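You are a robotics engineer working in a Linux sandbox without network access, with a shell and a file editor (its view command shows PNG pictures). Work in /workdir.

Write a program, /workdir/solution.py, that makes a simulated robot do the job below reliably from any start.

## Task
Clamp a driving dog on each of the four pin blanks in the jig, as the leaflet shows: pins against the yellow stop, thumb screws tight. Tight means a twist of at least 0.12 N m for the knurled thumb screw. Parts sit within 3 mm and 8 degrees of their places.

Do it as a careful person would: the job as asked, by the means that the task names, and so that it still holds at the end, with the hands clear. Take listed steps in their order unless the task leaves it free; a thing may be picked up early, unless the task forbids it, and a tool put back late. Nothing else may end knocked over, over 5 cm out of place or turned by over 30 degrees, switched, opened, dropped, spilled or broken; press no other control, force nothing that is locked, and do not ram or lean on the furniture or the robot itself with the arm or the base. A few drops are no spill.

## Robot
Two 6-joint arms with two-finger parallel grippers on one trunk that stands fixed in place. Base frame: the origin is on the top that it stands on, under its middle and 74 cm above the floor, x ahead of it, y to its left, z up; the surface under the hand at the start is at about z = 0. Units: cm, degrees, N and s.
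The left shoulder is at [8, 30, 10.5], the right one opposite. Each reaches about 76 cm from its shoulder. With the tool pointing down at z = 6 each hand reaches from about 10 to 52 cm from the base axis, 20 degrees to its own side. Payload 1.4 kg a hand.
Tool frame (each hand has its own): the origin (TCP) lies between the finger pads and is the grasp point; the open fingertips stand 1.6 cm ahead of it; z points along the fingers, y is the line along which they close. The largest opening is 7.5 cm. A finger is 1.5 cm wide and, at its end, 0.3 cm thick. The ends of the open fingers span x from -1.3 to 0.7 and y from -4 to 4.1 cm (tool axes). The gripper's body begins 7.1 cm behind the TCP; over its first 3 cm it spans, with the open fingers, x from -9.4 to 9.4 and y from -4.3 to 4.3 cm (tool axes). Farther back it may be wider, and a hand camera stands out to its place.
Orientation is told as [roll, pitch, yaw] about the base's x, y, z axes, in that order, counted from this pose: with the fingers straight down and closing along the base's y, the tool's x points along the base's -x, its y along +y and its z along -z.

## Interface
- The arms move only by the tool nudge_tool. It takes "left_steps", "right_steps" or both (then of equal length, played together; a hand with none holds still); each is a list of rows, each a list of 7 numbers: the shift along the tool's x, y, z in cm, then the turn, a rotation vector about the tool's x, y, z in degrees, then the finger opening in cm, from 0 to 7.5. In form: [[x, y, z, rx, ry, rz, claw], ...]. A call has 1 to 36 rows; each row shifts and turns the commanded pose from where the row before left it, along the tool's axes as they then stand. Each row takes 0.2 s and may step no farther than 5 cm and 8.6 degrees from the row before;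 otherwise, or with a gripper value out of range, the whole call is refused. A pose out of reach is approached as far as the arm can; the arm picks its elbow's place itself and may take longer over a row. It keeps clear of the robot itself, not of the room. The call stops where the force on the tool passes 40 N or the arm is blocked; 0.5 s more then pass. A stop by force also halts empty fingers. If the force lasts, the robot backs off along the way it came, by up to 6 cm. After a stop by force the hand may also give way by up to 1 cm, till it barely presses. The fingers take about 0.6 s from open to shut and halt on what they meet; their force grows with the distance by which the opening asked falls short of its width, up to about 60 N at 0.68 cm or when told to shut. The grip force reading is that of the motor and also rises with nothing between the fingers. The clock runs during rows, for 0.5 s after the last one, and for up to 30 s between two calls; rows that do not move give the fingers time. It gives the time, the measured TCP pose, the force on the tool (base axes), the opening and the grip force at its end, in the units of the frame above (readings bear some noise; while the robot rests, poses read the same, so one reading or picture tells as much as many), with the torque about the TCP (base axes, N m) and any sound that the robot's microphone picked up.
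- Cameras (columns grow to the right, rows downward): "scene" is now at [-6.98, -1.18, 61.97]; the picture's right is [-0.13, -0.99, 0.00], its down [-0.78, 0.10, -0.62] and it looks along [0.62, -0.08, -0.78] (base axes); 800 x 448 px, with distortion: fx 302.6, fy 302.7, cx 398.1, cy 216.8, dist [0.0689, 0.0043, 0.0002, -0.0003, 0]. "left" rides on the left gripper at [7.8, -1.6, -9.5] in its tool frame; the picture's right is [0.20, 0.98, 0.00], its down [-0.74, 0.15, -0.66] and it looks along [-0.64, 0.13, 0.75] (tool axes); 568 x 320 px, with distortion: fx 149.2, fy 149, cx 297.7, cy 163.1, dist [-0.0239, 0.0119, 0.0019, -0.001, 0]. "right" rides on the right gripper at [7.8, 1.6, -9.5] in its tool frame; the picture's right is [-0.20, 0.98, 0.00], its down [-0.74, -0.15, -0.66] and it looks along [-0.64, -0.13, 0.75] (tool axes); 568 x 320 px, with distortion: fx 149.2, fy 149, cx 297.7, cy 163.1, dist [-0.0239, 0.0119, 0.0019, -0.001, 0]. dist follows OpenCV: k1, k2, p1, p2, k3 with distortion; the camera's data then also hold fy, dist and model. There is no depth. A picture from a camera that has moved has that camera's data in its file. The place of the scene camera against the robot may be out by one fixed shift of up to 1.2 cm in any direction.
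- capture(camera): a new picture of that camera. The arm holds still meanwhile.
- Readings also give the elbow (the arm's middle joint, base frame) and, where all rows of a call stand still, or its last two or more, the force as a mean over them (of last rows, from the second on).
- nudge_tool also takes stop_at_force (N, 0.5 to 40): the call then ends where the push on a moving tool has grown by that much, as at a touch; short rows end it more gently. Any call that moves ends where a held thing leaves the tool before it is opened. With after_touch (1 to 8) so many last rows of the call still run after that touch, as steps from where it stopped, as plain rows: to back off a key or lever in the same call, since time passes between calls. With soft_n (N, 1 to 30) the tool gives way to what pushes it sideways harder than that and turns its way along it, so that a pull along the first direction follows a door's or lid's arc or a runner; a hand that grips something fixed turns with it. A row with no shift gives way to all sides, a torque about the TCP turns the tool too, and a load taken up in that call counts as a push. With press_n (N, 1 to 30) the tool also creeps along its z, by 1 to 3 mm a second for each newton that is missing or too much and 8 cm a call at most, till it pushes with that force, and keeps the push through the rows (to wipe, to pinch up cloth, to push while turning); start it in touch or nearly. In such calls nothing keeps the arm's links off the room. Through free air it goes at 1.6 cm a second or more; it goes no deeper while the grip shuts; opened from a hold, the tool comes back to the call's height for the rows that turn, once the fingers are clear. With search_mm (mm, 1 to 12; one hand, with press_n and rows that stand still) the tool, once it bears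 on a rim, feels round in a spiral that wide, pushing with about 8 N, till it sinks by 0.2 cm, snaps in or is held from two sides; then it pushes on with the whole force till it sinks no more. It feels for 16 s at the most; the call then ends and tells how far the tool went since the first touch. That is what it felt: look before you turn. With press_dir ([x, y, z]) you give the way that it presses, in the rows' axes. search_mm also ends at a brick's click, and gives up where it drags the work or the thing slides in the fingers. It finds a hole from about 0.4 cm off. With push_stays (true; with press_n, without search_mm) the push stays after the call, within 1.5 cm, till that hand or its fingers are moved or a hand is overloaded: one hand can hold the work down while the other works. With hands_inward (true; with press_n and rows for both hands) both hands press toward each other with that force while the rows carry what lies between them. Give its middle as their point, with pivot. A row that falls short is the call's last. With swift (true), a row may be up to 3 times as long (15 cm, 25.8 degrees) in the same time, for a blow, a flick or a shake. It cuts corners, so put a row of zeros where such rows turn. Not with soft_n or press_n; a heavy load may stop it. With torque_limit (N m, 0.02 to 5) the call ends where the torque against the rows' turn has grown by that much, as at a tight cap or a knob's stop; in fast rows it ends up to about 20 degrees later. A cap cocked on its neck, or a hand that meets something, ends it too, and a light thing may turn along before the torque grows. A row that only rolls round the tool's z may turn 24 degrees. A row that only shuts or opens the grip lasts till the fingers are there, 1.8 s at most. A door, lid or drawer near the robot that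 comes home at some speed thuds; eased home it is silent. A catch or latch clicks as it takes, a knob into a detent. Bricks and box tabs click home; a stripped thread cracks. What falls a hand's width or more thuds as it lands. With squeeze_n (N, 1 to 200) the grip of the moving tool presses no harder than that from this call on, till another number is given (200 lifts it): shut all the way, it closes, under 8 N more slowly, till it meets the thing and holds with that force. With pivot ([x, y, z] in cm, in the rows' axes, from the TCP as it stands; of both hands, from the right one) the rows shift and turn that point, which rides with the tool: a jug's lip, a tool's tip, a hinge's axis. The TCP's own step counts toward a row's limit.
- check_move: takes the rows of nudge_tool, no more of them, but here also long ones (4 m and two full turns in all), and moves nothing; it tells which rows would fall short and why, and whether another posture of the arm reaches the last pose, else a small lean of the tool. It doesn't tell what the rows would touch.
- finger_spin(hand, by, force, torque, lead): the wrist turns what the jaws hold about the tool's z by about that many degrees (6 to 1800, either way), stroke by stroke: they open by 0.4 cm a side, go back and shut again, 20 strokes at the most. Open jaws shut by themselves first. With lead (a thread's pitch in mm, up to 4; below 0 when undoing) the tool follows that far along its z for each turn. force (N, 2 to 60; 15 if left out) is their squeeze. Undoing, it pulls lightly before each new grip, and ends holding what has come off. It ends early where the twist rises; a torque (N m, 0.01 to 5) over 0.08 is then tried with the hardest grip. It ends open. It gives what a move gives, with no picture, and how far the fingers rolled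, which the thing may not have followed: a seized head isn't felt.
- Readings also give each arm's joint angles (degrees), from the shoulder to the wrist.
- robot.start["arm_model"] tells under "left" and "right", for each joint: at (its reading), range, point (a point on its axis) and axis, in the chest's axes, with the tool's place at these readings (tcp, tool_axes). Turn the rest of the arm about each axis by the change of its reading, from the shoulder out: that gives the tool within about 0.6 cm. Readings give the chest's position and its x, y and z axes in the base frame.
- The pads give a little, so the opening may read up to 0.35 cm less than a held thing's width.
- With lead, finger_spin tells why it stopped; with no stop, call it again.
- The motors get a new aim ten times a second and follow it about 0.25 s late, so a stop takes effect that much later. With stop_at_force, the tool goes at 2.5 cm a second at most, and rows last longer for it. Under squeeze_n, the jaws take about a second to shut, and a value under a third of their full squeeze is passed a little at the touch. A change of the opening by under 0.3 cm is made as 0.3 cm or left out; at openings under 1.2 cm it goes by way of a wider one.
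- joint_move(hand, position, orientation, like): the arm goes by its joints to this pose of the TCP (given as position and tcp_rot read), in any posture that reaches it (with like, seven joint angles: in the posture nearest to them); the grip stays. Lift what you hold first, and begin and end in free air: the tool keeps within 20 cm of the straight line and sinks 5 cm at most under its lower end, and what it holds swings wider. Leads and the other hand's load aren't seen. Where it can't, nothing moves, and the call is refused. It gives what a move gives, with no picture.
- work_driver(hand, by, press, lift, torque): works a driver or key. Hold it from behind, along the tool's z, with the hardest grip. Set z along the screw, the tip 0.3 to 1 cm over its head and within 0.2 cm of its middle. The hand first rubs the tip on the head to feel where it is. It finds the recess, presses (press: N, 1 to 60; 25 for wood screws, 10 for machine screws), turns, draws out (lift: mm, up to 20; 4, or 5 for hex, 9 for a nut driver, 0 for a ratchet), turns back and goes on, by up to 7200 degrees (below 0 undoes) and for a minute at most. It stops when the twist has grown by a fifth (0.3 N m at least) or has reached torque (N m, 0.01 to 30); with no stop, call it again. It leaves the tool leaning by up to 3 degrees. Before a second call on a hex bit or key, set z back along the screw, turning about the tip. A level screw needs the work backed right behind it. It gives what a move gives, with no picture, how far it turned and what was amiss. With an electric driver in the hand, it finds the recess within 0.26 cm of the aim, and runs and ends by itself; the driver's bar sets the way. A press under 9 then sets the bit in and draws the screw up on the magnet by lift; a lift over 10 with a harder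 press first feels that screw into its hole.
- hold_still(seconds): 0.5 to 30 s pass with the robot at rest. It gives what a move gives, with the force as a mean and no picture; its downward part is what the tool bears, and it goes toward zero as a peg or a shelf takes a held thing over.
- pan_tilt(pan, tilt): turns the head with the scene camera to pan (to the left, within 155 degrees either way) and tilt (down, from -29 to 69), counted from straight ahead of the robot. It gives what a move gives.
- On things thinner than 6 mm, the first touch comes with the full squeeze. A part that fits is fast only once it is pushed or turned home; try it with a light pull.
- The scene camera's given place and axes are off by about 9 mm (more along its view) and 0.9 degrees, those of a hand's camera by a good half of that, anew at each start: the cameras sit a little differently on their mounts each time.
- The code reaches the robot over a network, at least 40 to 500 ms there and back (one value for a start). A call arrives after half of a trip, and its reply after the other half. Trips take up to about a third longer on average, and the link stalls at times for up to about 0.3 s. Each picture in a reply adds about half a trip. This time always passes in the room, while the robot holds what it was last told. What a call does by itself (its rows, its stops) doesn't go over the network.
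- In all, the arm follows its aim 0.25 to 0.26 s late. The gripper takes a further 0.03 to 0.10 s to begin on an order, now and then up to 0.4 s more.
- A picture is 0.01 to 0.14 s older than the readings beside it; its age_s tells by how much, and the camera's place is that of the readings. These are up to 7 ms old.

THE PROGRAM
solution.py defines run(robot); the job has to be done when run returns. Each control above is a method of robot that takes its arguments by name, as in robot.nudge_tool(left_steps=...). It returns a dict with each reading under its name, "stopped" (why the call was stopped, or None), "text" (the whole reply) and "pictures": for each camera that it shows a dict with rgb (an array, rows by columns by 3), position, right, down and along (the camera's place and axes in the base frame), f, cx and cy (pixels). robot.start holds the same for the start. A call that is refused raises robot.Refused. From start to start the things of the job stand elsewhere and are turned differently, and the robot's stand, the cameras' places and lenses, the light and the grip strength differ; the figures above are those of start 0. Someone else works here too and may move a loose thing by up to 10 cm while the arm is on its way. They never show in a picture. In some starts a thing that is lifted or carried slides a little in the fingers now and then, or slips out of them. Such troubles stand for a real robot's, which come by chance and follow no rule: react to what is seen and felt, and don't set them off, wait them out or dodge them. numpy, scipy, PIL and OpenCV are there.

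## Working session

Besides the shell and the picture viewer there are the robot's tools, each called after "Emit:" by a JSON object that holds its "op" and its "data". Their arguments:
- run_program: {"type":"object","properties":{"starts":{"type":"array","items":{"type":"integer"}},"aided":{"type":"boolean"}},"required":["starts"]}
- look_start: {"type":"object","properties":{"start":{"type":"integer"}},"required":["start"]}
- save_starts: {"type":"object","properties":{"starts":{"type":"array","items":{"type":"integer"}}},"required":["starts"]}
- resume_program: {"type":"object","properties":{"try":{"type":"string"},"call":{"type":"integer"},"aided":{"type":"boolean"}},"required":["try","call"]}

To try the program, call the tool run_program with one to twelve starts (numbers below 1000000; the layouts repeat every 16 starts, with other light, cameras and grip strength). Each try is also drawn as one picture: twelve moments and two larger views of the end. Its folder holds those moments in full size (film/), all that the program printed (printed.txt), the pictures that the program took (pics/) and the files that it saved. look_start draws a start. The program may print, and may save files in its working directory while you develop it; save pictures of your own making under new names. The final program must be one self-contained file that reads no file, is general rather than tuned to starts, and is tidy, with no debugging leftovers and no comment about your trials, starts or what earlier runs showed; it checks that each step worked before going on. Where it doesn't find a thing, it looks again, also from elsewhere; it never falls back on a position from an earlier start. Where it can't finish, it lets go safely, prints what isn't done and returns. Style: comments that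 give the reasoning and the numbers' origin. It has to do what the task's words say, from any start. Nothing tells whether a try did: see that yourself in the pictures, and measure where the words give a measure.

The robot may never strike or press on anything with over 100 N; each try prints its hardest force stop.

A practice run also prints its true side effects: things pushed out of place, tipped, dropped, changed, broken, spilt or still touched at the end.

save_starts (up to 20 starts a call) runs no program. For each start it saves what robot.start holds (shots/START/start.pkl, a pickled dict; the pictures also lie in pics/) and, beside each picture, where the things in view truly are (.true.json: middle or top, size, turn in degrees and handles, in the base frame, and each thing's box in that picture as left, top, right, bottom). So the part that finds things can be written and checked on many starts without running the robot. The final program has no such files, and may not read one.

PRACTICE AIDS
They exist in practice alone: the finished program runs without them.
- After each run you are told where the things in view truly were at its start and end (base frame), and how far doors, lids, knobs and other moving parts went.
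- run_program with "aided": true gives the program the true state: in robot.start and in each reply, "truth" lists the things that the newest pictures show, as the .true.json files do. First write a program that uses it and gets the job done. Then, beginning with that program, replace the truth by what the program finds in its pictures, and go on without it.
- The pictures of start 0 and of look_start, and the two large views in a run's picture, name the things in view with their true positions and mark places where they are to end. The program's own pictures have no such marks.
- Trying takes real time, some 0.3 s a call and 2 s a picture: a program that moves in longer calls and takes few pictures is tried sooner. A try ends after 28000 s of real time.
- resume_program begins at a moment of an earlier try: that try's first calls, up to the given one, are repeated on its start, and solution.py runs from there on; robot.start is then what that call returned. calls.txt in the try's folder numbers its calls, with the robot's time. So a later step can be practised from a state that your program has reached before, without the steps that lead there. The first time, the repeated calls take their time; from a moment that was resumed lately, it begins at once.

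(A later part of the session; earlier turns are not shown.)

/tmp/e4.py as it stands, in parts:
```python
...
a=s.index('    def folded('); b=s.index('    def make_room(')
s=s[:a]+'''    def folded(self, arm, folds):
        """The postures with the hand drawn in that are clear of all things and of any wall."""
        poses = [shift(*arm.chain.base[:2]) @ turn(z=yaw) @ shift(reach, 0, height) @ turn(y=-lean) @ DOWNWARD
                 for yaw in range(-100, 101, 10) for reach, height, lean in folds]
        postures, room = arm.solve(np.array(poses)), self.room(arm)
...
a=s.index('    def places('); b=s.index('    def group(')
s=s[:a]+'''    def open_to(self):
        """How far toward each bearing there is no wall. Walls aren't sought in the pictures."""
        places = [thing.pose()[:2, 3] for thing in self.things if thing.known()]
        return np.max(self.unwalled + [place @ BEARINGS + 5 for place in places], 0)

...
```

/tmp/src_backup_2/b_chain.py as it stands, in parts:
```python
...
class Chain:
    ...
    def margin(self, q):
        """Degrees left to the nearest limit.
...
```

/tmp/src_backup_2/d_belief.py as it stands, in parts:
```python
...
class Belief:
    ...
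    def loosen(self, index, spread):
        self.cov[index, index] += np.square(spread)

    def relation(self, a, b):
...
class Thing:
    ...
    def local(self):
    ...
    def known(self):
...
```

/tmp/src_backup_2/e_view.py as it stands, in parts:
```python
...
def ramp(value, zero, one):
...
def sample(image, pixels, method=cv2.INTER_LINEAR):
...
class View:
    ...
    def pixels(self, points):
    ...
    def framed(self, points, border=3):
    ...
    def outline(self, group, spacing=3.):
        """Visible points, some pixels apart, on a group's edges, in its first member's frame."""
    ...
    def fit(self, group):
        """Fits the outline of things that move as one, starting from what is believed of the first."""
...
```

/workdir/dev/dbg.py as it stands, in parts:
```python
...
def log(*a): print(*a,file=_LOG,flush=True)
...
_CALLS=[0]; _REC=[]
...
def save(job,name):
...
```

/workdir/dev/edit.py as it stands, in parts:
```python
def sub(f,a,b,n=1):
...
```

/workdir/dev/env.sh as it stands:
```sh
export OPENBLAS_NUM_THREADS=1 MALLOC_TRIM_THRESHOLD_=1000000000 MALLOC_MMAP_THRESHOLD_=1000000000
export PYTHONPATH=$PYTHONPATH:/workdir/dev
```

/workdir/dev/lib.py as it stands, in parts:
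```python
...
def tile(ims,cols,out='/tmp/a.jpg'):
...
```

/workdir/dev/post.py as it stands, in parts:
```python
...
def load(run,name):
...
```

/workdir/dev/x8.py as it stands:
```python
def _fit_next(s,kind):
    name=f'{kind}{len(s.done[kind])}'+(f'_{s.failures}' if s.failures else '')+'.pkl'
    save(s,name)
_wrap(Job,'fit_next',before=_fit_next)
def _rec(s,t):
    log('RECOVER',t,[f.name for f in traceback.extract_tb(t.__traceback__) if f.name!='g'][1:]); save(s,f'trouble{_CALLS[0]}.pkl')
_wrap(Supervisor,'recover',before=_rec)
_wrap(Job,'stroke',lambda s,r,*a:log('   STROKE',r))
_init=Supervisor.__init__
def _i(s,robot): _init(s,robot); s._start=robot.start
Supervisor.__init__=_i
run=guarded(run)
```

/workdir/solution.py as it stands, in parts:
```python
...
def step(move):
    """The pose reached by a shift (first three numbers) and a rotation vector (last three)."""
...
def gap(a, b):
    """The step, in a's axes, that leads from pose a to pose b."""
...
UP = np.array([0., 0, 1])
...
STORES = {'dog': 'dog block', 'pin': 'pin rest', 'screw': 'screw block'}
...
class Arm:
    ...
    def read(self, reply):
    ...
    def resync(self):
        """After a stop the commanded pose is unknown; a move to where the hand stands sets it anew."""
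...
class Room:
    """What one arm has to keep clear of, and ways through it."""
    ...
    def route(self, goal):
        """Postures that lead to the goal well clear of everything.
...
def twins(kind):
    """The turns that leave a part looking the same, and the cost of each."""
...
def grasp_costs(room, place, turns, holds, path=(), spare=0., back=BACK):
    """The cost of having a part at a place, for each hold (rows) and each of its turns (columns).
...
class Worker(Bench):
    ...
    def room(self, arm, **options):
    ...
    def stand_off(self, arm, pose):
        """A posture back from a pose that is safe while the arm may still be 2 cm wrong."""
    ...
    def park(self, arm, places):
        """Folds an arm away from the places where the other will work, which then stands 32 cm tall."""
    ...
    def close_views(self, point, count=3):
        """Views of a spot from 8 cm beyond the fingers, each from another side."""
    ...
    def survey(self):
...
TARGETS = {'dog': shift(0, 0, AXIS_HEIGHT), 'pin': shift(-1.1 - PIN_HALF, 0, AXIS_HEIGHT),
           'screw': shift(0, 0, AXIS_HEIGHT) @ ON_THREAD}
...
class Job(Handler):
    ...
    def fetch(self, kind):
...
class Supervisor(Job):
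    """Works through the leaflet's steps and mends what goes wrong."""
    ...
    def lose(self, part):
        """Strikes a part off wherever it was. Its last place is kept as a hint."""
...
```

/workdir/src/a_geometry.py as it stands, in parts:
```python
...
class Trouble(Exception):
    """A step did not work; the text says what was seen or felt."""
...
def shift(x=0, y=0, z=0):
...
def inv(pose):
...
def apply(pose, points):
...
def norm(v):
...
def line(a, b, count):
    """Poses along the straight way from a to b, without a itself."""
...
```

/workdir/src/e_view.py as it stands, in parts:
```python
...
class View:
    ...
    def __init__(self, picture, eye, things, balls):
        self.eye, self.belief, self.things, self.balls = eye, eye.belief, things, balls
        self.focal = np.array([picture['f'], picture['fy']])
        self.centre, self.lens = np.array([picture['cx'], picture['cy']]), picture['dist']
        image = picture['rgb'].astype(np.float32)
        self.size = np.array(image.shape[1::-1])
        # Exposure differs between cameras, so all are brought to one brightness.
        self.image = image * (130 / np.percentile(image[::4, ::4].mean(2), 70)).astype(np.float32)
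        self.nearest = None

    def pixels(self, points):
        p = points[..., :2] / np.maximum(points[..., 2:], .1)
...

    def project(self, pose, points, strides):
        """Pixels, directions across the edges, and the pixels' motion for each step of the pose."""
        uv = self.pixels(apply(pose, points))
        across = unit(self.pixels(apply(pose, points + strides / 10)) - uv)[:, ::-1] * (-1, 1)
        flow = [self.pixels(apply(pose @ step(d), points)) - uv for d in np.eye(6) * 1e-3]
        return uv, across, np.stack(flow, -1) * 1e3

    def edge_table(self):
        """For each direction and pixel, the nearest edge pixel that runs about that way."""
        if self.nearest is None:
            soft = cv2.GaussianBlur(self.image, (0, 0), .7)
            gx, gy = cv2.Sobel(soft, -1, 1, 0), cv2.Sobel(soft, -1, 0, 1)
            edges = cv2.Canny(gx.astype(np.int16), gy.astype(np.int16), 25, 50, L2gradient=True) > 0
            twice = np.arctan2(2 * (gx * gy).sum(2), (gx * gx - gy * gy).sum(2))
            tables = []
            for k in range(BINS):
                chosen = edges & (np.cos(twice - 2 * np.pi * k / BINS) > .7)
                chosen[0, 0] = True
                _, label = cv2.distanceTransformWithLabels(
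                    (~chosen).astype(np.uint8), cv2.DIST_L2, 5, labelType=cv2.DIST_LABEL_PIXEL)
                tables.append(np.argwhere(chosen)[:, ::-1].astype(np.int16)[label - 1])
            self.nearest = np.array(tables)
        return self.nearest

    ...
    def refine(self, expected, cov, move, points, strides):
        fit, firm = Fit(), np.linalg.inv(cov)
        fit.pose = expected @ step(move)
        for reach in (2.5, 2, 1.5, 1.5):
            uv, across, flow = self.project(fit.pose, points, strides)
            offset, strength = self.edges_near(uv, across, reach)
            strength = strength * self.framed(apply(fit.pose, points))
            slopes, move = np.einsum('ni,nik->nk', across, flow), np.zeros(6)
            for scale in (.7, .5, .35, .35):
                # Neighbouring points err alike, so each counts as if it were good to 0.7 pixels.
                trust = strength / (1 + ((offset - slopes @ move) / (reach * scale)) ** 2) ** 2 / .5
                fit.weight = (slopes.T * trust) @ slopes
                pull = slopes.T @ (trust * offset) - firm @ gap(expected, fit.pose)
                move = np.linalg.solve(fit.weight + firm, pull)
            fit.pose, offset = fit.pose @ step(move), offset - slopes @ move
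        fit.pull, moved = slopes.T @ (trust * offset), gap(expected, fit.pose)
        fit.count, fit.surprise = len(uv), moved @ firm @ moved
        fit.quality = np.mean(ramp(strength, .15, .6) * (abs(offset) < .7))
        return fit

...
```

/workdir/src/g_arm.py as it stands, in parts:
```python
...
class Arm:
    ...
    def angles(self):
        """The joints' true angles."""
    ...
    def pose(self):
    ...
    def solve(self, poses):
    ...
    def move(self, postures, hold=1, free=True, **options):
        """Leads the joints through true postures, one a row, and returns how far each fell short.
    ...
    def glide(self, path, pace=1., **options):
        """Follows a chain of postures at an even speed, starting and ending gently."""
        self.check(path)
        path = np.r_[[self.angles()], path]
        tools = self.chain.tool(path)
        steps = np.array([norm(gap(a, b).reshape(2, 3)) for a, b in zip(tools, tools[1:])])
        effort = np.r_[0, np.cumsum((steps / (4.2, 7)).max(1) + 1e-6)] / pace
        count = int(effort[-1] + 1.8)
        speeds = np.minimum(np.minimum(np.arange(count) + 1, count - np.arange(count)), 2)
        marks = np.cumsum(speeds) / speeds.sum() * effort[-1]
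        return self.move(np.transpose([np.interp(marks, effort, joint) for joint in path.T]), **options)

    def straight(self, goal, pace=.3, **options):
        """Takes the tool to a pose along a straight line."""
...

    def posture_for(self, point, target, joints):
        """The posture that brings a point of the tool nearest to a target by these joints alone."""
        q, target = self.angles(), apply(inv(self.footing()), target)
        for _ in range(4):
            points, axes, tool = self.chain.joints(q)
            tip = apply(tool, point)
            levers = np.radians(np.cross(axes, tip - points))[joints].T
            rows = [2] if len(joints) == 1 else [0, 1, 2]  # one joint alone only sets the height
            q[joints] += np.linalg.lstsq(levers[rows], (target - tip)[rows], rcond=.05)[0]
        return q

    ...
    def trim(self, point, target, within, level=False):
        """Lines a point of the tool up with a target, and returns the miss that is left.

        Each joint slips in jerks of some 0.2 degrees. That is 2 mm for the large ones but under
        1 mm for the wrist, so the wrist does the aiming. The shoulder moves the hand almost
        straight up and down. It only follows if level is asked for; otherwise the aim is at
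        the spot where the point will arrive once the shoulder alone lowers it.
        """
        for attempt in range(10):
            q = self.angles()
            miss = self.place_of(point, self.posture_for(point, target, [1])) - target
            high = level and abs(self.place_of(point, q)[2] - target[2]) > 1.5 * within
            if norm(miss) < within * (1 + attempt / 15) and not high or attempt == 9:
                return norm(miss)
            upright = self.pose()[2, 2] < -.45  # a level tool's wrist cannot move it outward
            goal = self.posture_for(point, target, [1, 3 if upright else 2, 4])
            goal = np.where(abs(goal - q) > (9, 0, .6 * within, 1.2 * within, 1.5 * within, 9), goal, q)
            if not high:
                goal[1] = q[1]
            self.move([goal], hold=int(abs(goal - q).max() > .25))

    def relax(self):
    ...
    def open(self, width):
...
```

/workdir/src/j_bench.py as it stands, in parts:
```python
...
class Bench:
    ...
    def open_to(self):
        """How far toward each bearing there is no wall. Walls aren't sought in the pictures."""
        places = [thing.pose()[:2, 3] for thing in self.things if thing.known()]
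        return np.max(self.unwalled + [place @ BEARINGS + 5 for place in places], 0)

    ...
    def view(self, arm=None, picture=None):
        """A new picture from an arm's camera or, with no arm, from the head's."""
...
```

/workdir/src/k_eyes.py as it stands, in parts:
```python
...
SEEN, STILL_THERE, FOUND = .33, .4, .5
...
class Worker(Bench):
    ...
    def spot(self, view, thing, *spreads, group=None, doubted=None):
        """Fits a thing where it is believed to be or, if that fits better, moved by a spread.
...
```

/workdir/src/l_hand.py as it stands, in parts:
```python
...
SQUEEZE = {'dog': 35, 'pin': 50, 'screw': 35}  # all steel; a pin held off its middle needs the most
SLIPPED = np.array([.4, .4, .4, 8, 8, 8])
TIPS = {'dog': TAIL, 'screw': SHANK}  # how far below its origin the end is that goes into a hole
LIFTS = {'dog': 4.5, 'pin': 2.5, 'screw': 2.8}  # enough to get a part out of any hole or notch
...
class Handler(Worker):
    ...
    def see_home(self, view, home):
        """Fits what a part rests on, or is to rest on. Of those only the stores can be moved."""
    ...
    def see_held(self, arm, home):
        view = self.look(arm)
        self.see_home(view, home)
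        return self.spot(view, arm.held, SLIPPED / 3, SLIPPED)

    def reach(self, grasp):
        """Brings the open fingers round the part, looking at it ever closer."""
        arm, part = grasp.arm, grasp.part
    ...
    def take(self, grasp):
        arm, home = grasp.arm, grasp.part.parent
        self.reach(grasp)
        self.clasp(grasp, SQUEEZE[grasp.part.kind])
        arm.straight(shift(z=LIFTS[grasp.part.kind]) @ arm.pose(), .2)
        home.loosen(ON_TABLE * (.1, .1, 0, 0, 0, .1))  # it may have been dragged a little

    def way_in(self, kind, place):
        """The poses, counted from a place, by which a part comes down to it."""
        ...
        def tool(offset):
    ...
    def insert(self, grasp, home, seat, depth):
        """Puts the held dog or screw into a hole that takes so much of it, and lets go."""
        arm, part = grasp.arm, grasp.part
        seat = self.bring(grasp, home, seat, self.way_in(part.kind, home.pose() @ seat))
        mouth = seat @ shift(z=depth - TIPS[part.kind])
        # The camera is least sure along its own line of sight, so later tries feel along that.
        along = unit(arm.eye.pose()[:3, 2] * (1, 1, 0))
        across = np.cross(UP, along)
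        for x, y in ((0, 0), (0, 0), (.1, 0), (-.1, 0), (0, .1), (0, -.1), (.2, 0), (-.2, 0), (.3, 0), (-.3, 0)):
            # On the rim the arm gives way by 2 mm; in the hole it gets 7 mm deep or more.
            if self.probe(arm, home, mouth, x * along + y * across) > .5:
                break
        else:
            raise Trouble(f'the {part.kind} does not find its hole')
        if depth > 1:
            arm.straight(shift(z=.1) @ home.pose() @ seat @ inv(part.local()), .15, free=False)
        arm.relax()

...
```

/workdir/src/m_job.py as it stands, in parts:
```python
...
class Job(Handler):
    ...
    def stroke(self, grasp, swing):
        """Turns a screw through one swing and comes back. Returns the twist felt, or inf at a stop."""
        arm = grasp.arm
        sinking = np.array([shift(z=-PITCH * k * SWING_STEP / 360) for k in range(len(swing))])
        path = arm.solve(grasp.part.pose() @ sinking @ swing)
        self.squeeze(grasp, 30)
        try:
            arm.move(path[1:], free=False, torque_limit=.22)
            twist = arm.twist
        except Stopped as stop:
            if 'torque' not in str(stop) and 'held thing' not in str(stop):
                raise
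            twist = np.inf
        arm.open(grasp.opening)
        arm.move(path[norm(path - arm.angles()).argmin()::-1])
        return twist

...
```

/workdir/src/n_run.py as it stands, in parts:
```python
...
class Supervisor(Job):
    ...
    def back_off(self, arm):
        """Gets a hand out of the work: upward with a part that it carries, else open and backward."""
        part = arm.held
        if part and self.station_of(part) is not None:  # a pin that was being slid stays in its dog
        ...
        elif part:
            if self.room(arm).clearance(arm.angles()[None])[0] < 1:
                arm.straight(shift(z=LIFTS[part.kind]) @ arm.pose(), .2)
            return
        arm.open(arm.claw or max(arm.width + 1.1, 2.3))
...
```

```bash
cd /workdir; sed -n '116,152p;254,305p;440,471p' runs/025_start110/log.txt | grep -v 'fingers q\|^SAVED\|TEXT stopped\|^STOPPED' | sed 's/ lead \[.*//; s/\[ */[/g; s/  */ /g; s/ tw / t/; s/in jig/@/' | cut -c1-150
```

```text
PLAN dog 2 -> -10.5 right w=1.38 hold [-0. -0.35 1.16] z [0.13 0.03 -0.99]
 move right n=10 short [-0.15 -0.38 0.27 0.26 0.02 0.27] q [79. -9.2 102.3 82.5 96.4 64.8] t0.08 w 2.48
-- view 21 right call 60 [8.29 -7.81 16.61]
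 dog block q=0.79 n=238 s=0.6 moved [-0.1 -0.1 0.05 -0.12 0.07 -0.08] z 0.0
 dog q=0.77 n=55 s=0.1 moved [-0.01 0.01 0. 0.01 0.1 -0.09] z 5.0
 move right n=3 short [0.24 0.12 -0.1 0.07 -0.08 0.26] q [78.5 -10.5 116.9 69.1 96.5 64.9] t0.04 w 2.48
-- view 22 right call 62 [8.45 -8.01 10.62]
 dog block q=0.72 n=268 s=0.6 moved [0.05 0. -0. 0.05 0.01 0.14] z 0.0
 dog q=0.53 n=67 s=0.1 moved [0.01 -0. -0. -0.02 0.09 -0.11] z 5.0
 move right n=3 short [-0.19 -0.02 0.37 -0.12 -0.03 -0.08] q [78.2 -9.8 120.5 64.5 96.3 64.7] t-0.01 w 2.48
-- view 23 right call 64 [8.59 -7.78 8.8 ]
 dog block q=0.69 n=278 s=0.5 moved [0.01 0.03 -0.01 0.05 0. -0.04] z 0.0
 dog q=0.60 n=70 s=0.3 moved [0. -0. -0. 0.13 0.07 -0.53] z 5.0
 move right n=6 short [0.18 0.5 -0.14 0.05 0.01 0.15] q [77.2 -9.1 125.8 58.3 96.4 64.4] t-0.01 w 2.48
 move right n=1 short [-0. 0. -0. -0.07 -0.18 -0. ] q [77.2 -9.1 125.8 58.3 96.3 64.5] t-0.01 w 2.48
 trim left 0.070
 grip 1.38
 move right n=7 short [0.13 0.08 -0.06 0.24 0. 0.05] q [77. -10.6 116.7 68.7 96.3 64.3] t0.01 w 1.38
 move right n=8 short [-0.31 -0.12 -0.31 0.29 -0.22 -0.65] q [41.6 21.6 70.7 81.3 94.7 42. ] t-0.04 w 1.38
-- view 24 right call 70 [31.59 -5.31 15.51]
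 jig q=0.67 n=689 s=0.4 moved [0.04 0.01 0.03 0. 0.05 -0.13] z 0.0
 dog q=0.60 n=50 s=0.6 moved [0. 0.01 0.01 0.7 -0.01 0.02] @ [-0.18 -10.83 14.19] [57.3 -0.2 0.23]
 move right n=2 short [-0.12 -0.37 0.3 -0.13 -0.17 -0.08] q [40.9 21.5 79.6 73. 94.1 41.1] t-0.05 w 1.38
-- view 25 right call 72 [31.96 -5.4 11.65]
 jig q=0.67 n=742 s=0.7 moved [0.02 0.01 0.01 -0.01 0.04 -0.06] z 0.0
 dog q=0.66 n=52 s=0.6 moved [-0.01 -0.03 -0.05 0.44 -1.06 1.16] @ [-0.08 -10.51 10.3 ] [57.27 1.23 1.34]
 move right n=3 short [0.12 -0.03 -0.17 0.1 0.16 -0.13] q [40. 19.6 84.7 68.2 92.7 41.9] t0.01 w 1.38
-- view 26 right call 74 [31.97 -5.51 10.53]
 jig q=0.67 n=748 s=1.5 moved [0.01 -0.05 -0.04 -0.07 -0.01 0.02] z -0.0
 dog q=0.56 n=48 s=0.1 moved [-0. -0. 0. 0.08 0.03 -0.18] @ [-0. -10.46 9.22] [57.29 -0.42 -0.82]
 trim left 0.030
 move right n=5 short [-0. 1.23 -0. 0. -0. 0. ] q [40.1 21. 84.7 68.2 92.7 41.9] t0.01 w 1.38
 ENTER depth 0.19
 move right n=2 short [-0.13 0.18 0.16 -0.37 -0.1 -0.1 ] q [40.5 19.5 84.4 68.7 92.9 41.6] t-0.04 w 1.38
PLAN dog 3 -> -3.5 right w=1.38 hold [-0. -0.35 1.16] z [0.13 0.03 -0.99]
 move right n=7 short [0.23 -0.04 0.54 -0.4 -0.04 0.23] q [70.3 -23.5 121.3 76.9 95.7 56.6] t0.05 w 2.48
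-- view 41 right call 132 [9.64 -14.18 12.84]
 dog block q=0.68 n=186 s=1.2 moved [-0.09 0.07 0.07 -0.1 0.1 0.03] z 0.01
 dog q=0.64 n=62 s=0.1 moved [0.01 -0. 0. 0.02 0. -0.67] z 5.01
 move right n=2 short [-0.45 0.24 0.39 -0.45 -0. -0.2 ] q [69.8 -24. 125.9 72.5 95.7 56.6] t0.03 w 2.48
-- view 42 right call 134 [9.73 -14.2 10.86]
 dog block q=0.67 n=197 s=1.2 moved [-0.02 0.01 0.02 -0.02 0.03 -0.06] z 0.01
 dog q=0.57 n=66 s=0.0 moved [0. 0. 0. 0.01 -0.01 -0.02] z 5.01
 move right n=3 short [0.45 -0.13 0.29 -0.15 0.32 0.23] q [68.2 -23.2 130.2 67.5 95.3 55.6] t-0.04 w 2.48
-- view 43 right call 136 [10.15 -14.11 8.76]
 dog block q=0.67 n=211 s=1.1 moved [0.04 -0.02 0. -0.01 0.02 0.08] z 0.01
 dog q=0.54 n=71 s=0.2 moved [-0. -0. -0. 0.13 -0.1 0.11] z 5.01
 move right n=5 short [-0.13 -0.22 0.2 -0.15 -0.14 -0.19] q [68.3 -21.9 135.3 61.3 95.9 55.3] t0.02 w 2.48
 trim left 0.029
 grip 1.38
 move right n=7 short [0.18 -0.01 -0.18 0.25 -0. 0.18] q [67.9 -22.8 125.7 71.6 95.9 55. ] t-0.01 w 1.38
 move right n=9 short [-0.03 -0.35 0.13 0.07 -0.27 -0.09] q [34.7 36.3 52.9 83.7 93.8 35. ] t-0.04 w 1.38
-- view 44 right call 141 [39. -5.44 13.43]
 jig q=0.73 n=998 s=1.5 moved [0.02 -0.04 -0.17 -0.15 -0.17 0.12] z -0.01
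 dog q=0.69 n=47 s=0.3 moved [0. 0.02 0.01 0.32 0. 0.05] @ [0. -3.38 12.42] [57.3 -0.17 0.1 ]
 move right n=2 short [0.01 -0.55 -0.57 0.26 -0.03 -0.04] q [34.7 35.6 60. 78.4 93.4 34.9] t-0.06 w 1.38
-- view 45 right call 143 [38.83 -5.52 11. ]
 jig q=0.74 n=1001 s=5.7 moved [0.01 0.05 0.05 0.1 0.02 -0.01] z -0.01
 dog q=0.57 n=49 s=0.1 moved [-0. 0.01 -0. 0.06 -0.01 -0.02] @ [0.06 -3.61 9.77] [57.3 -0.06 0.55]
 move right n=2 short [-0. -0.07 -0.23 0.24 -0.05 -0.12] q [34.8 33.5 64.8 73.9 93.4 35. ] t-0.03 w 1.38
-- view 46 right call 145 [38.91 -5.47 10.29]
 jig q=0.73 n=1021 s=0.8 moved [0.02 -0.02 -0.02 -0.03 -0.04 0.01] z -0.01
 dog q=0.68 n=48 s=1.2 moved [0.02 -0.17 0.19 -4.78 1.64 -5.29] @ [-0.02 -3.64 9.33] [57.01 -5.37 -2.01]
 move right n=1 short [-0. 0. -0. 0.11 0.19 -0. ] q [34.8 33.5 64.8 73.1 94.4 35. ] t-0.01 w 1.38
 move right n=1 short [0. 0. -0. -0.01 0.06 -0. ] q [34.8 33.5 64.8 73.2 94.5 35. ] t-0.02 w 1.38
 trim left 0.031
-- view 47 right call 148 [39.32 -5.55 10.28]
 jig q=0.75 n=1040 s=1.7 moved [0.03 0. -0. -0. -0.04 -0.02] z -0.01
 dog q=0.56 n=47 s=0.1 moved [-0.01 -0.03 0.03 0.17 -0.05 -0. ] @ [0.05 -3.25 9.33] [57.01 -5.47 -1.63]
 move right n=1 short [0. 0. 0. 0. 0.06 0. ] q [34.7 33.5 64.8 73.2 94.6 35. ] t-0.03 w 1.38
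 trim left 0.018
-- view 48 right call 150 [39.35 -5.55 10.28]
 jig q=0.74 n=1043 s=1.8 moved [0.01 0.02 -0. 0.02 -0.01 -0.02] z -0.01
 dog q=0.50 n=53 s=0.0 moved [-0. -0.02 0.01 0.12 -0.04 -0.05] @ [0.06 -3.25 9.35] [57.01 -5.52 -1.56]
 move right n=1 short [-0. -0. 0. -0. 0.01 -0. ] q [34.7 33.5 64.8 73.2 94.7 35. ] t-0.02 w 1.38
 trim left 0.020
-- view 49 right call 152 [39.35 -5.56 10.29]
 jig q=0.75 n=1040 s=2.2 moved [0. 0.01 0. 0.01 -0.01 -0.01] z -0.01
 dog q=0.54 n=49 s=0.1 moved [-0. -0. 0.01 0.03 -0.07 0.05] @ [0.07 -3.25 9.36] [57.02 -5.47 -1.43]
 trim left 0.029
 move right n=5 short [0. 1.34 0. -0. 0. 0. ] q [34.7 34.6 64.4 73.6 94.6 35. ] t0.04 w 1.38
 ENTER depth -0.18
 move right n=5 short [0.09 0.19 -0.38 -0.04 0.09 0.09] q [36.4 30.4 69.9 68.9 96.7 30.6] t0.01 w 1.38
RECOVER the dog does not find its hole ['fit_next', 'place', 'insert']
 move right n=7 short [-0.01 0.6 -0.39 0.01 -0. 0.05] q [36. 33.6 55.1 81.7 95.7 30.4] t0.0 w 1.38
 move right n=2 short [-0.07 -0.04 0.39 0.06 0.16 0.01] q [37. 33.5 52.9 83.7 96.3 31. ] t0.04 w 1.38
-- view 70 right call 222 [38.36 -5.28 15.38]
 jig q=0.69 n=949 s=0.1 moved [0.04 0.04 0. 0.06 -0.06 -0.01] z -0.01
 dog q=0.61 n=58 s=2.7 moved [0. 0.09 0.07 3.7 -0.25 0.51] @ [-0.22 -4.14 14.57] [57.3 0.62 -0.16]
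 move right n=2 short [0.16 0.08 -0.85 0.19 -0.11 -0.11] q [35. 36. 59.4 78.5 94. 30.3] t-0.06 w 1.38
-- view 71 right call 224 [38.93 -5.71 10.97]
 jig q=0.73 n=1055 s=0.9 moved [-0.08 -0.06 -0. -0. 0.01 0.11] z -0.01
 dog q=0.53 n=50 s=0.2 moved [-0.01 -0.02 0.02 0.07 -0.01 -0.15] @ [0.32 -3.57 10.16] [57.3 -0.56 0.42]
 move right n=2 short [-0.14 -0.27 0.34 -0.22 -0.04 0.05] q [35.6 34.8 63.3 74.4 93.9 30. ] t-0.01 w 1.38
-- view 72 right call 226 [39.02 -5.38 10.04]
 jig q=0.74 n=1066 s=1.6 moved [0.06 0.04 0.01 0. 0.01 -0.1 ] z -0.01
 dog q=0.54 n=49 s=2.2 moved [0. -0.09 -0.14 1.75 -0.23 1.35] @ [-0.15 -3.65 9.08] [57.28 1.64 -0.15]
 move right n=1 short [0. 0. -0. 0.11 0.01 0. ] q [35.6 34.8 63.8 74.4 94.3 30. ] t0.03 w 1.38
 move right n=1 short [-0. 0. 0. 0.12 -0. -0. ] q [35.7 34.8 63.8 74. 94.3 30. ] t0.04 w 1.38
 move right n=1 short [0. -0. 0. 0.05 0. 0. ] q [35.6 34.8 63.8 74.1 94.2 30. ] t0.02 w 1.38
 trim left 0.029
-- view 73 right call 230 [38.98 -5.41 9.85]
 jig q=0.74 n=1074 s=0.9 moved [0.01 0. 0.01 0.01 -0. -0. ] z -0.01
 dog q=0.53 n=52 s=0.3 moved [-0.01 0.02 -0.03 -0.1 -0.19 0.94] @ [-0.08 -3.62 8.87] [57.24 2.6 0.41]
 move right n=1 short [0. 0. -0. -0.02 0. -0. ] q [35.5 34.8 63.8 74.2 94.2 30. ] t0.0 w 1.38
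 trim left 0.030
-- view 74 right call 232 [38.93 -5.44 9.83]
 jig q=0.75 n=1074 s=0.5 moved [0. 0. -0. 0.01 -0. 0. ] z -0.01
 dog q=0.49 n=53 s=0.1 moved [-0. 0.02 -0.02 0.04 -0.09 0.47] @ [-0.04 -3.66 8.84] [57.21 3.07 0.6 ]
 trim left 0.018
 move right n=5 short [-0. -0.02 -0. 0. -0. -0. ] q [35.7 36.5 63.9 74. 94.3 30. ] t-0.01 w 1.38
 ENTER depth 0.94
 move right n=5 short [-0.06 0.13 0.09 -0.26 -0.09 -0.28] q [34.5 36.5 68.1 70.1 92.7 32.5] t-0.01 w 1.38
```

```bash
cd /workdir; . dev/env.sh; cat > /tmp/c.py <<'E'
from lib import *
ims=[]
for v,p in ((45,None),(46,None),(48,None),(74,None),(26,None),(28,None)):
    im=cv2.imread(f'/workdir/runs/025_start110/v{v:03d}.jpg'); h,w=im.shape[:2]
    ims.append(cv2.resize(im[250:620,600:1100],None,fx=1.3,fy=1.3))
tile(ims,3)
E
python /tmp/c.py
```

```text
(no output)
```

View /tmp/a.jpg

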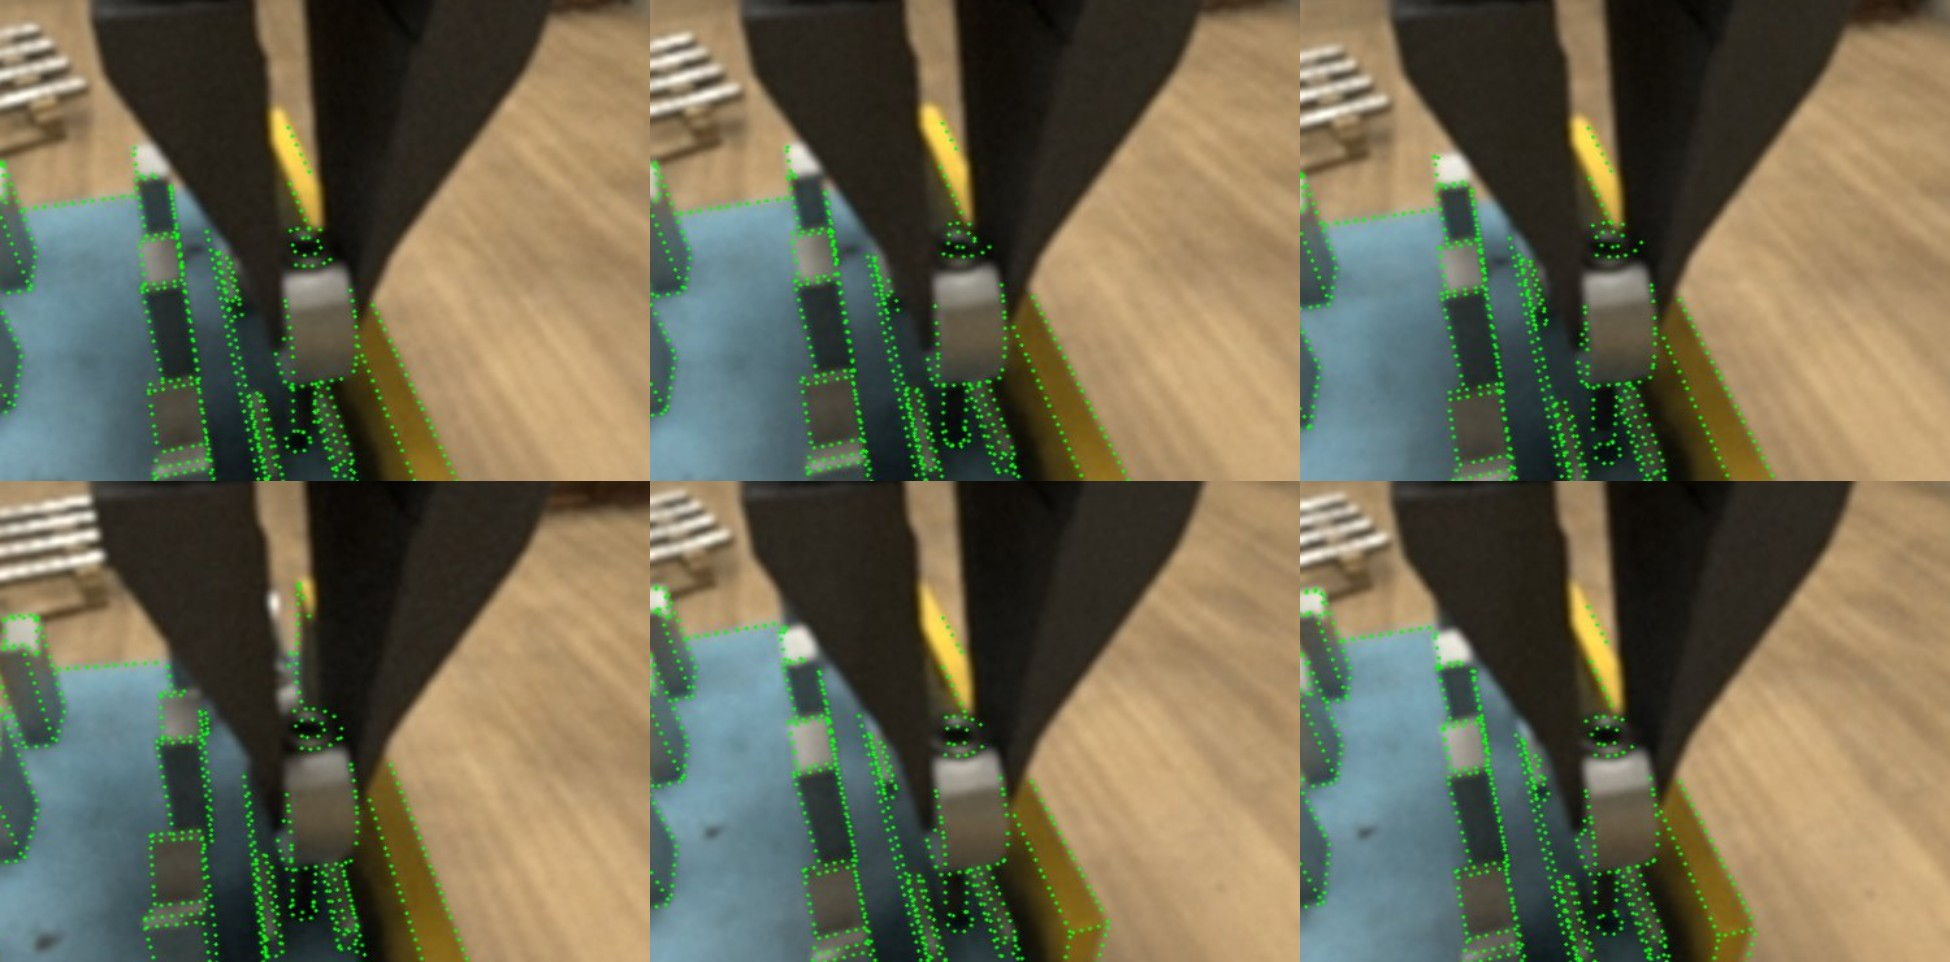

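```bash
cd /workdir; . dev/env.sh; cat > /tmp/j.py <<'E'
import glob,re,numpy as np
for L in sorted(glob.glob('/workdir/runs/02[0-5]_*/log.txt')):
    held=None; view=None; n=0
    for l in open(L):
        if l.startswith('-- view'): view=l.split()[2]
        if l.startswith('PLAN'): kind=l.split()[1]; st=0
        if l.startswith('   grip') and st==0: held=kind; st=1; n=0
        if held and 'move' in l and ' w ' in l:
            w=float(l.split(' w ')[1].split()[0])
            if w>{'dog':2,'pin':1.7,'screw':2.7}[held]: held=None
        m=re.match(r'   (dog|pin|screw) q=(\S+) n=(\d+) s=(\S+) moved \[(.*?)\]',l)
        if m and held==m[1]:
            n+=1
            v=np.array(m[5].split(),float)
            if held=='pin': v[3]=0
            if held=='screw': v[5]=0
            if abs(v[:3]).max()>.16 or abs(v[3:]).max()>3.2: print(L.split('/')[-2],view,held,n,m[2],v)
        if held and f'{held} NOT SEEN' in l: print(L.split('/')[-2],view,l.strip())
E
python /tmp/j.py
```

```text
020_start10 7 dog 1 0.77 [ 0.16  0.01  0.02 -0.02 -3.02 -5.23]
020_start10 35 dog 1 0.78 [-0.05 -0.25 -0.23  0.43 -1.34 -1.24]
020_start13 10 dog 1 0.76 [ 0.01  0.2  -0.14 -2.24  0.51 -0.79]
020_start13 41 dog 2 0.74 [ 0.01  0.08 -0.05 -3.38  0.31  0.05]
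020_start13 68 pin 1 0.65 [-0.22  0.05 -0.03  0.   -0.2  -0.64]
020_start21 7 dog 1 0.63 [  0.16  -0.06   0.2   -0.47   2.1  -11.98]
020_start21 8 dog 2 0.72 [-0.16 -0.04 -0.06  0.98 -1.86  9.61]
020_start24 10 dog 1 0.66 [-0.03 -0.21 -0.16  2.55 -0.88 -0.22]
020_start24 59 pin 1 0.82 [ 0.02  0.03 -0.16  0.    4.11 -0.37]
020_start8 16 dog 1 0.80 [ 0.07 -0.06  0.06  2.68  0.54 -4.73]
020_start8 25 dog 1 0.76 [-0.04 -0.17 -0.17  2.54 -0.11  0.28]
023_start0 88 pin NOT SEEN q=0.32 n=22 s=0.0
023_start15 25 dog 19 0.85 [-0.01 -0.04  0.01 -3.23  0.17  0.18]
023_start6 18 dog 1 0.78 [-0.    0.01 -0.53 -0.97 -0.49  1.87]
025_start101 78 pin 1 0.75 [-0.17 -0.    0.04  0.   -0.12 -0.27]
025_start104 39 pin 1 0.76 [ 0.21 -0.04 -0.11  0.    0.67  0.11]
025_start104 68 pin 2 0.77 [-0.17 -0.01 -0.01  0.   -0.29  0.16]
025_start110 46 dog 3 0.68 [ 0.02 -0.17  0.19 -4.78  1.64 -5.29]
025_start110 70 dog 27 0.61 [ 0.    0.09  0.07  3.7  -0.25  0.51]
025_start111 105 screw 1 0.81 [ 0.14  0.19 -0.15  2.15 -2.29  0.  ]
```

```bash
cd /workdir; cp -r src /tmp/src_backup_3; . dev/env.sh; cat > /tmp/e.py <<'E'
from edit import sub
# --- spreads along any axes
sub('d_belief.py','''        self.cov[index, index] += np.square(spread)
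''','''        """Adds doubt: a spread for each unknown, or a matrix with a likely step in each column."""
        steps = spread if np.ndim(spread) == 2 else np.eye(len(index)) * spread
        self.cov[np.ix_(index, index)] += steps @ steps.T
''')
# --- explained edges
sub('e_view.py','''        self.nearest = None

''','''        self.nearest, self.taken = None, np.zeros(image.shape[:2], np.float32)

''')
sub('e_view.py','''    def project(self, pose''','''    def explain(self, things):
        """Sets the edges of these things aside, so that no other outline can lean on them."""
        points = apply(inv(self.eye.pose()) @ things[0].pose(), self.outline(things, .7)[0])
        self.taken[tuple(np.rint(self.pixels(points)).astype(int).T[::-1])] = 1
        self.nearest, self.taken = None, cv2.dilate(self.taken, cv2.getStructuringElement(cv2.MORPH_CROSS, (3, 3)))

    def project(self, pose''')
sub('e_view.py','''            edges = cv2.Canny(gx.astype(np.int16), gy.astype(np.int16), 25, 50, L2gradient=True) > 0
''','''            edges = cv2.Canny(gx.astype(np.int16), gy.astype(np.int16), 25, 50, L2gradient=True) > 255 * self.taken
''')
sub('e_view.py','''            strength = strength * self.framed(apply(fit.pose, points))
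''','''            fresh = sample(self.taken, (uv + offset[:, None] * across)[None])[0] < .5
            strength = strength * fresh * self.framed(apply(fit.pose, points))
''')
sub('e_view.py','''        fit.count, fit.surprise = len(uv), moved @ firm @ moved
        fit.quality = np.mean(ramp(strength, .15, .6) * (abs(offset) < .7))
''','''        fit.count, fit.surprise = fresh.sum(), moved @ firm @ moved
        fit.quality = np.sum(ramp(strength, .15, .6) * (abs(offset) < .7)) / max(fit.count, 12)
''')
# --- arm: joint speed, lift, trim
sub('g_arm.py','''        effort = np.r_[0, np.cumsum((steps / (4.2, 7)).max(1) + 1e-6)] / pace
''','''        # Near a stretched elbow the large joints race, which the robot takes for a blow.
        steps = np.c_[steps / (4.2, 7), abs(np.diff(path[:, 1:3], axis=0)) / 5]
        effort = np.r_[0, np.cumsum(steps.max(1) + 1e-6)] / pace
''')
sub('g_arm.py','''    def posture_for(self''','''    def lift(self, height):
        """Raises the tool straight up or, at the end of the arm's reach, by the shoulder alone."""
        goal = shift(z=height) @ self.pose()
        path = self.solve(line(self.pose(), goal, 8))
        self.glide(path if self.chain.margin(path).min() > -2 else [self.posture_for((0, 0, 0), goal[:3, 3], [1])], .2)

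    def posture_for(self''')
sub('g_arm.py','''            self.move([goal], hold=int(abs(goal - q).max() > .25))
''','''            goal = np.clip(goal, q - 2, q + 2)
            if abs(self.move([goal], hold=int(abs(goal - q).max() > .25))).max() > 1.3:
                raise Trouble(f'the {self.side} hand is held up')
''')
sub('l_hand.py','''        arm.straight(shift(z=LIFTS[grasp.part.kind]) @ arm.pose(), .2)
''','''        arm.lift(LIFTS[grasp.part.kind])
''')
sub('n_run.py','''                arm.straight(shift(z=LIFTS[part.kind]) @ arm.pose(), .2)
''','''                arm.lift(LIFTS[part.kind])
''')
sub('m_job.py','''            arm.move(path[1:], free=False, torque_limit=.22)
''','''            arm.glide(path[1:], 1.15, free=False, torque_limit=.22)
''')
sub('m_job.py','''        arm.move(path[norm(path - arm.angles()).argmin()::-1])
''','''        arm.glide(path[norm(path - arm.angles()).argmin()::-1], 1.15)
''')
sub('j_bench.py','''for thing in self.things if thing.known()]
        return np.max''','''for thing in (self.jig, *self.stores.values()) if thing.known()]
        return np.max''')
E
python /tmp/e.py; grep -n "open_to" -A4 src/j_bench.py; cat shots/0/pics/000_scene.true.json | python -c "
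import json,sys
d=json.load(sys.stdin); print(d.keys()); print(d['things'][0]); print([t for t in d['things'] if 'dog' in t['name']][:2])"
```

```text
28:    def open_to(self):
29-        """How far toward each bearing there is no wall. Walls aren't sought in the pictures."""
30-        places = [thing.pose()[:2, 3] for thing in (self.jig, *self.stores.values()) if thing.known()]
31-        return np.max(self.unwalled + [place @ BEARINGS + 5 for place in places], 0)
32-
dict_keys(['time_s', 'things'])
{'name': 'tailed driving dog', 'centre': [20.6, -3.4, 3.7], 'size': [3.1, 1.4, 6.5], 'yaw': -176.0, 'tilt': 0, 'foot_top_z': [0.4, 6.9], 'box': [384, 274, 394, 292]}
[{'name': 'tailed driving dog', 'centre': [20.6, -3.4, 3.7], 'size': [3.1, 1.4, 6.5], 'yaw': -176.0, 'tilt': 0, 'foot_top_z': [0.4, 6.9], 'box': [384, 274, 394, 292]}, {'name': 'tailed driving dog', 'centre': [14.2, -3.9, 3.7], 'size': [3.1, 1.4, 6.5], 'yaw': -176.0, 'tilt': 0, 'foot_top_z': [0.4, 6.9], 'box': [390, 303, 401, 324]}]
```

```bash
cd /workdir; . dev/env.sh; cat > /tmp/e.py <<'E'
from edit import sub
sub('g_arm.py','''            goal = np.clip(goal, q - 2, q + 2)
            if abs(self.move([goal], hold=int(abs(goal - q).max() > .25))).max() > 1.3:
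                raise Trouble(f'the {self.side} hand is held up')
''','''            goal = np.clip(goal, begin - 3, begin + 3)  # more would mean that the hand is held up
            self.move([goal], hold=int(abs(goal - q).max() > .25))
''')
sub('g_arm.py','''        for attempt in range(10):
            q = self.angles()
''','''        begin = self.angles()
        for attempt in range(10):
            q = self.angles()
''')
sub('l_hand.py','''SLIPPED = np.array([.4, .4, .4, 8, 8, 8])
''','''SLID = np.array([.4, .03, .4, .5, 8, .5])  # in the tool's axes: a part slides and turns along the pads
NUDGED = np.array([.15, .15, .15, 3, 3, 3])
''')
sub('l_hand.py','''        self.see_home(view, home)
        return self.spot(view, arm.held, SLIPPED / 3, SLIPPED)
''','''        self.see_home(view, home)
        view.explain([home.parent if home.kind == 'dog' else home, home])
        slid = np.kron(np.eye(2), arm.held.local()[:3, :3].T) * SLID
        return self.spot(view, arm.held, slid / 3, slid)
''')
sub('n_run.py','SLIPPED / 3','NUDGED')
E
python /tmp/e.py
cat > /tmp/t.py <<'E'
from post import *
import re
# replay of the held-dog fits of start 110 with the saved arm states is not possible per view, so test explain's speed only
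j=load('025_start110','dog3.pkl'); arm=j.arms[1]
n=[f for f in sorted(os.listdir('/workdir/runs/025_start110/pics')) if f.endswith('right.png')]
print(n[36:44])
E
python /tmp/t.py; grep -n "view 40 \|view 46 " runs/025_start110/log.txt
```

```text
['157_right.png', '159_right.png', '162_right.png', '164_right.png', '170_right.png', '172_right.png', '174_right.png', '177_right.png']
249:-- view 40 right call 130 [31.6  -5.54 11.87]
283:-- view 46 right call 145 [38.91 -5.47 10.29]
```

```bash
cd /workdir; . dev/env.sh; cat > /tmp/e.py <<'E'
from edit import sub
sub('l_hand.py',"view.explain([home.parent if home.kind == 'dog' else home, home])","view.explain(but=arm.held)")
sub('e_view.py','''    def explain(self, things):
        """Sets the edges of these things aside, so that no other outline can lean on them."""
''','''    def explain(self, but):
        """Sets aside the edges of all known things but one, so that its outline cannot lean on them."""
        things = [thing for thing in self.things if thing.known() and thing is not but]
''')
sub('l_hand.py','''        for x, y in ((0, 0), (0, 0), (.1, 0), (-.1, 0), (0, .1), (0, -.1), (.2, 0), (-.2, 0), (.3, 0), (-.3, 0)):
''','''        for x, y in ((0, 0), (.07, 0), (.15, 0), (-.08, 0), (.23, 0), (.05, .1), (.05, -.1), (-.17, 0), (.32, 0), (-.27, 0)):
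''')
E
python /tmp/e.py
cat > dev/x9.py <<'E'
# drop experiment: lets go of one part of each kind somewhere on the way, then takes views
def run(robot):
    job=Supervisor(robot); job.survey()
    rng=np.random.default_rng(int(abs(robot.start['left_position'][0]*100+robot.start['right_position'][1]*1e4)))
    out=[]
    for kind in rng.permutation(list(STORES)).tolist():
        job.fetch(kind); grasp,y=job.errand; arm=grasp.arm; part=grasp.part
        place=job.jig.pose()@shift(y=y)@TARGETS[kind]; way=job.way_in(kind,place)
        turns=[(t@inv(grasp.twin),c) for t,c in twins(kind)]
        cost=grasp_costs(Room(job,arm,grasp.opening),place,turns,inv(part.local())[None],place@way,-.2)
        path=job.room(arm).route(job.stand_off(arm,place@way[0]@turns[cost.argmin()][0]@inv(part.local())))
        share=rng.choice([.15,.3,.45,.6,.95]); k=max(int(share*len(path)),1)
        rec=[]; send=arm.send; 
        class Stop(Exception): pass
        def grab(c,**k): rec.extend(c); raise Stop
        arm.send=grab
        try: arm.glide(path)
        except Stop: pass
        del arm.send
        k=max(int(share*(len(rec)-2)),2)
        rows=[]
        for n,aim in enumerate(arm.chain.tool(np.array(rec[:k+1]))):
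            for p in line(arm.aim,aim,int(max(norm(gap(arm.aim,aim).reshape(2,3))/(4.95,8.4)))+1):
                row=np.rint(gap(arm.aim,p)*np.repeat((100,10),3))/np.repeat((100,10),3)
                rows.append([*row.tolist(),0. if n<k-1 else grasp.opening]); arm.aim=arm.aim@step(row)
        r=robot.nudge_tool(**{arm.side+'_steps':rows}); arm.read(r); arm.claw=grasp.opening; arm.resync()
        job.lose(part); arm.held=None; point=part.nominal[:3,3]*(1,1,0)+2*UP
        log('DROP',kind,share,part.nominal[:3,3],r['text'][-200:])
        def note(a,v):
            name=f'drop_{kind}_{_CALLS[0]}.pkl'; save(job,name)
            out.append((kind,name,a and a.side,job.robot.last['pictures'][a.side if a else 'scene'],job.robot.last.get('truth'),part.nominal))
        for v in job.close_views(point):
            note(v.eye.parent,v)
        job.park(arm,[point]); note(None,job.view())
        pickle.dump(out,open('drops.pkl','wb'))
E
python dev/build.py dev/dbg.py dev/x9.py; echo 'run=guarded(run)' >> solution.py; python -m py_compile solution.py; tail -5 dev/x8.py
```

```text
_wrap(Job,'stroke',lambda s,r,*a:log('   STROKE',r))
_init=Supervisor.__init__
def _i(s,robot): _init(s,robot); s._start=robot.start
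Supervisor.__init__=_i
run=guarded(run)
```

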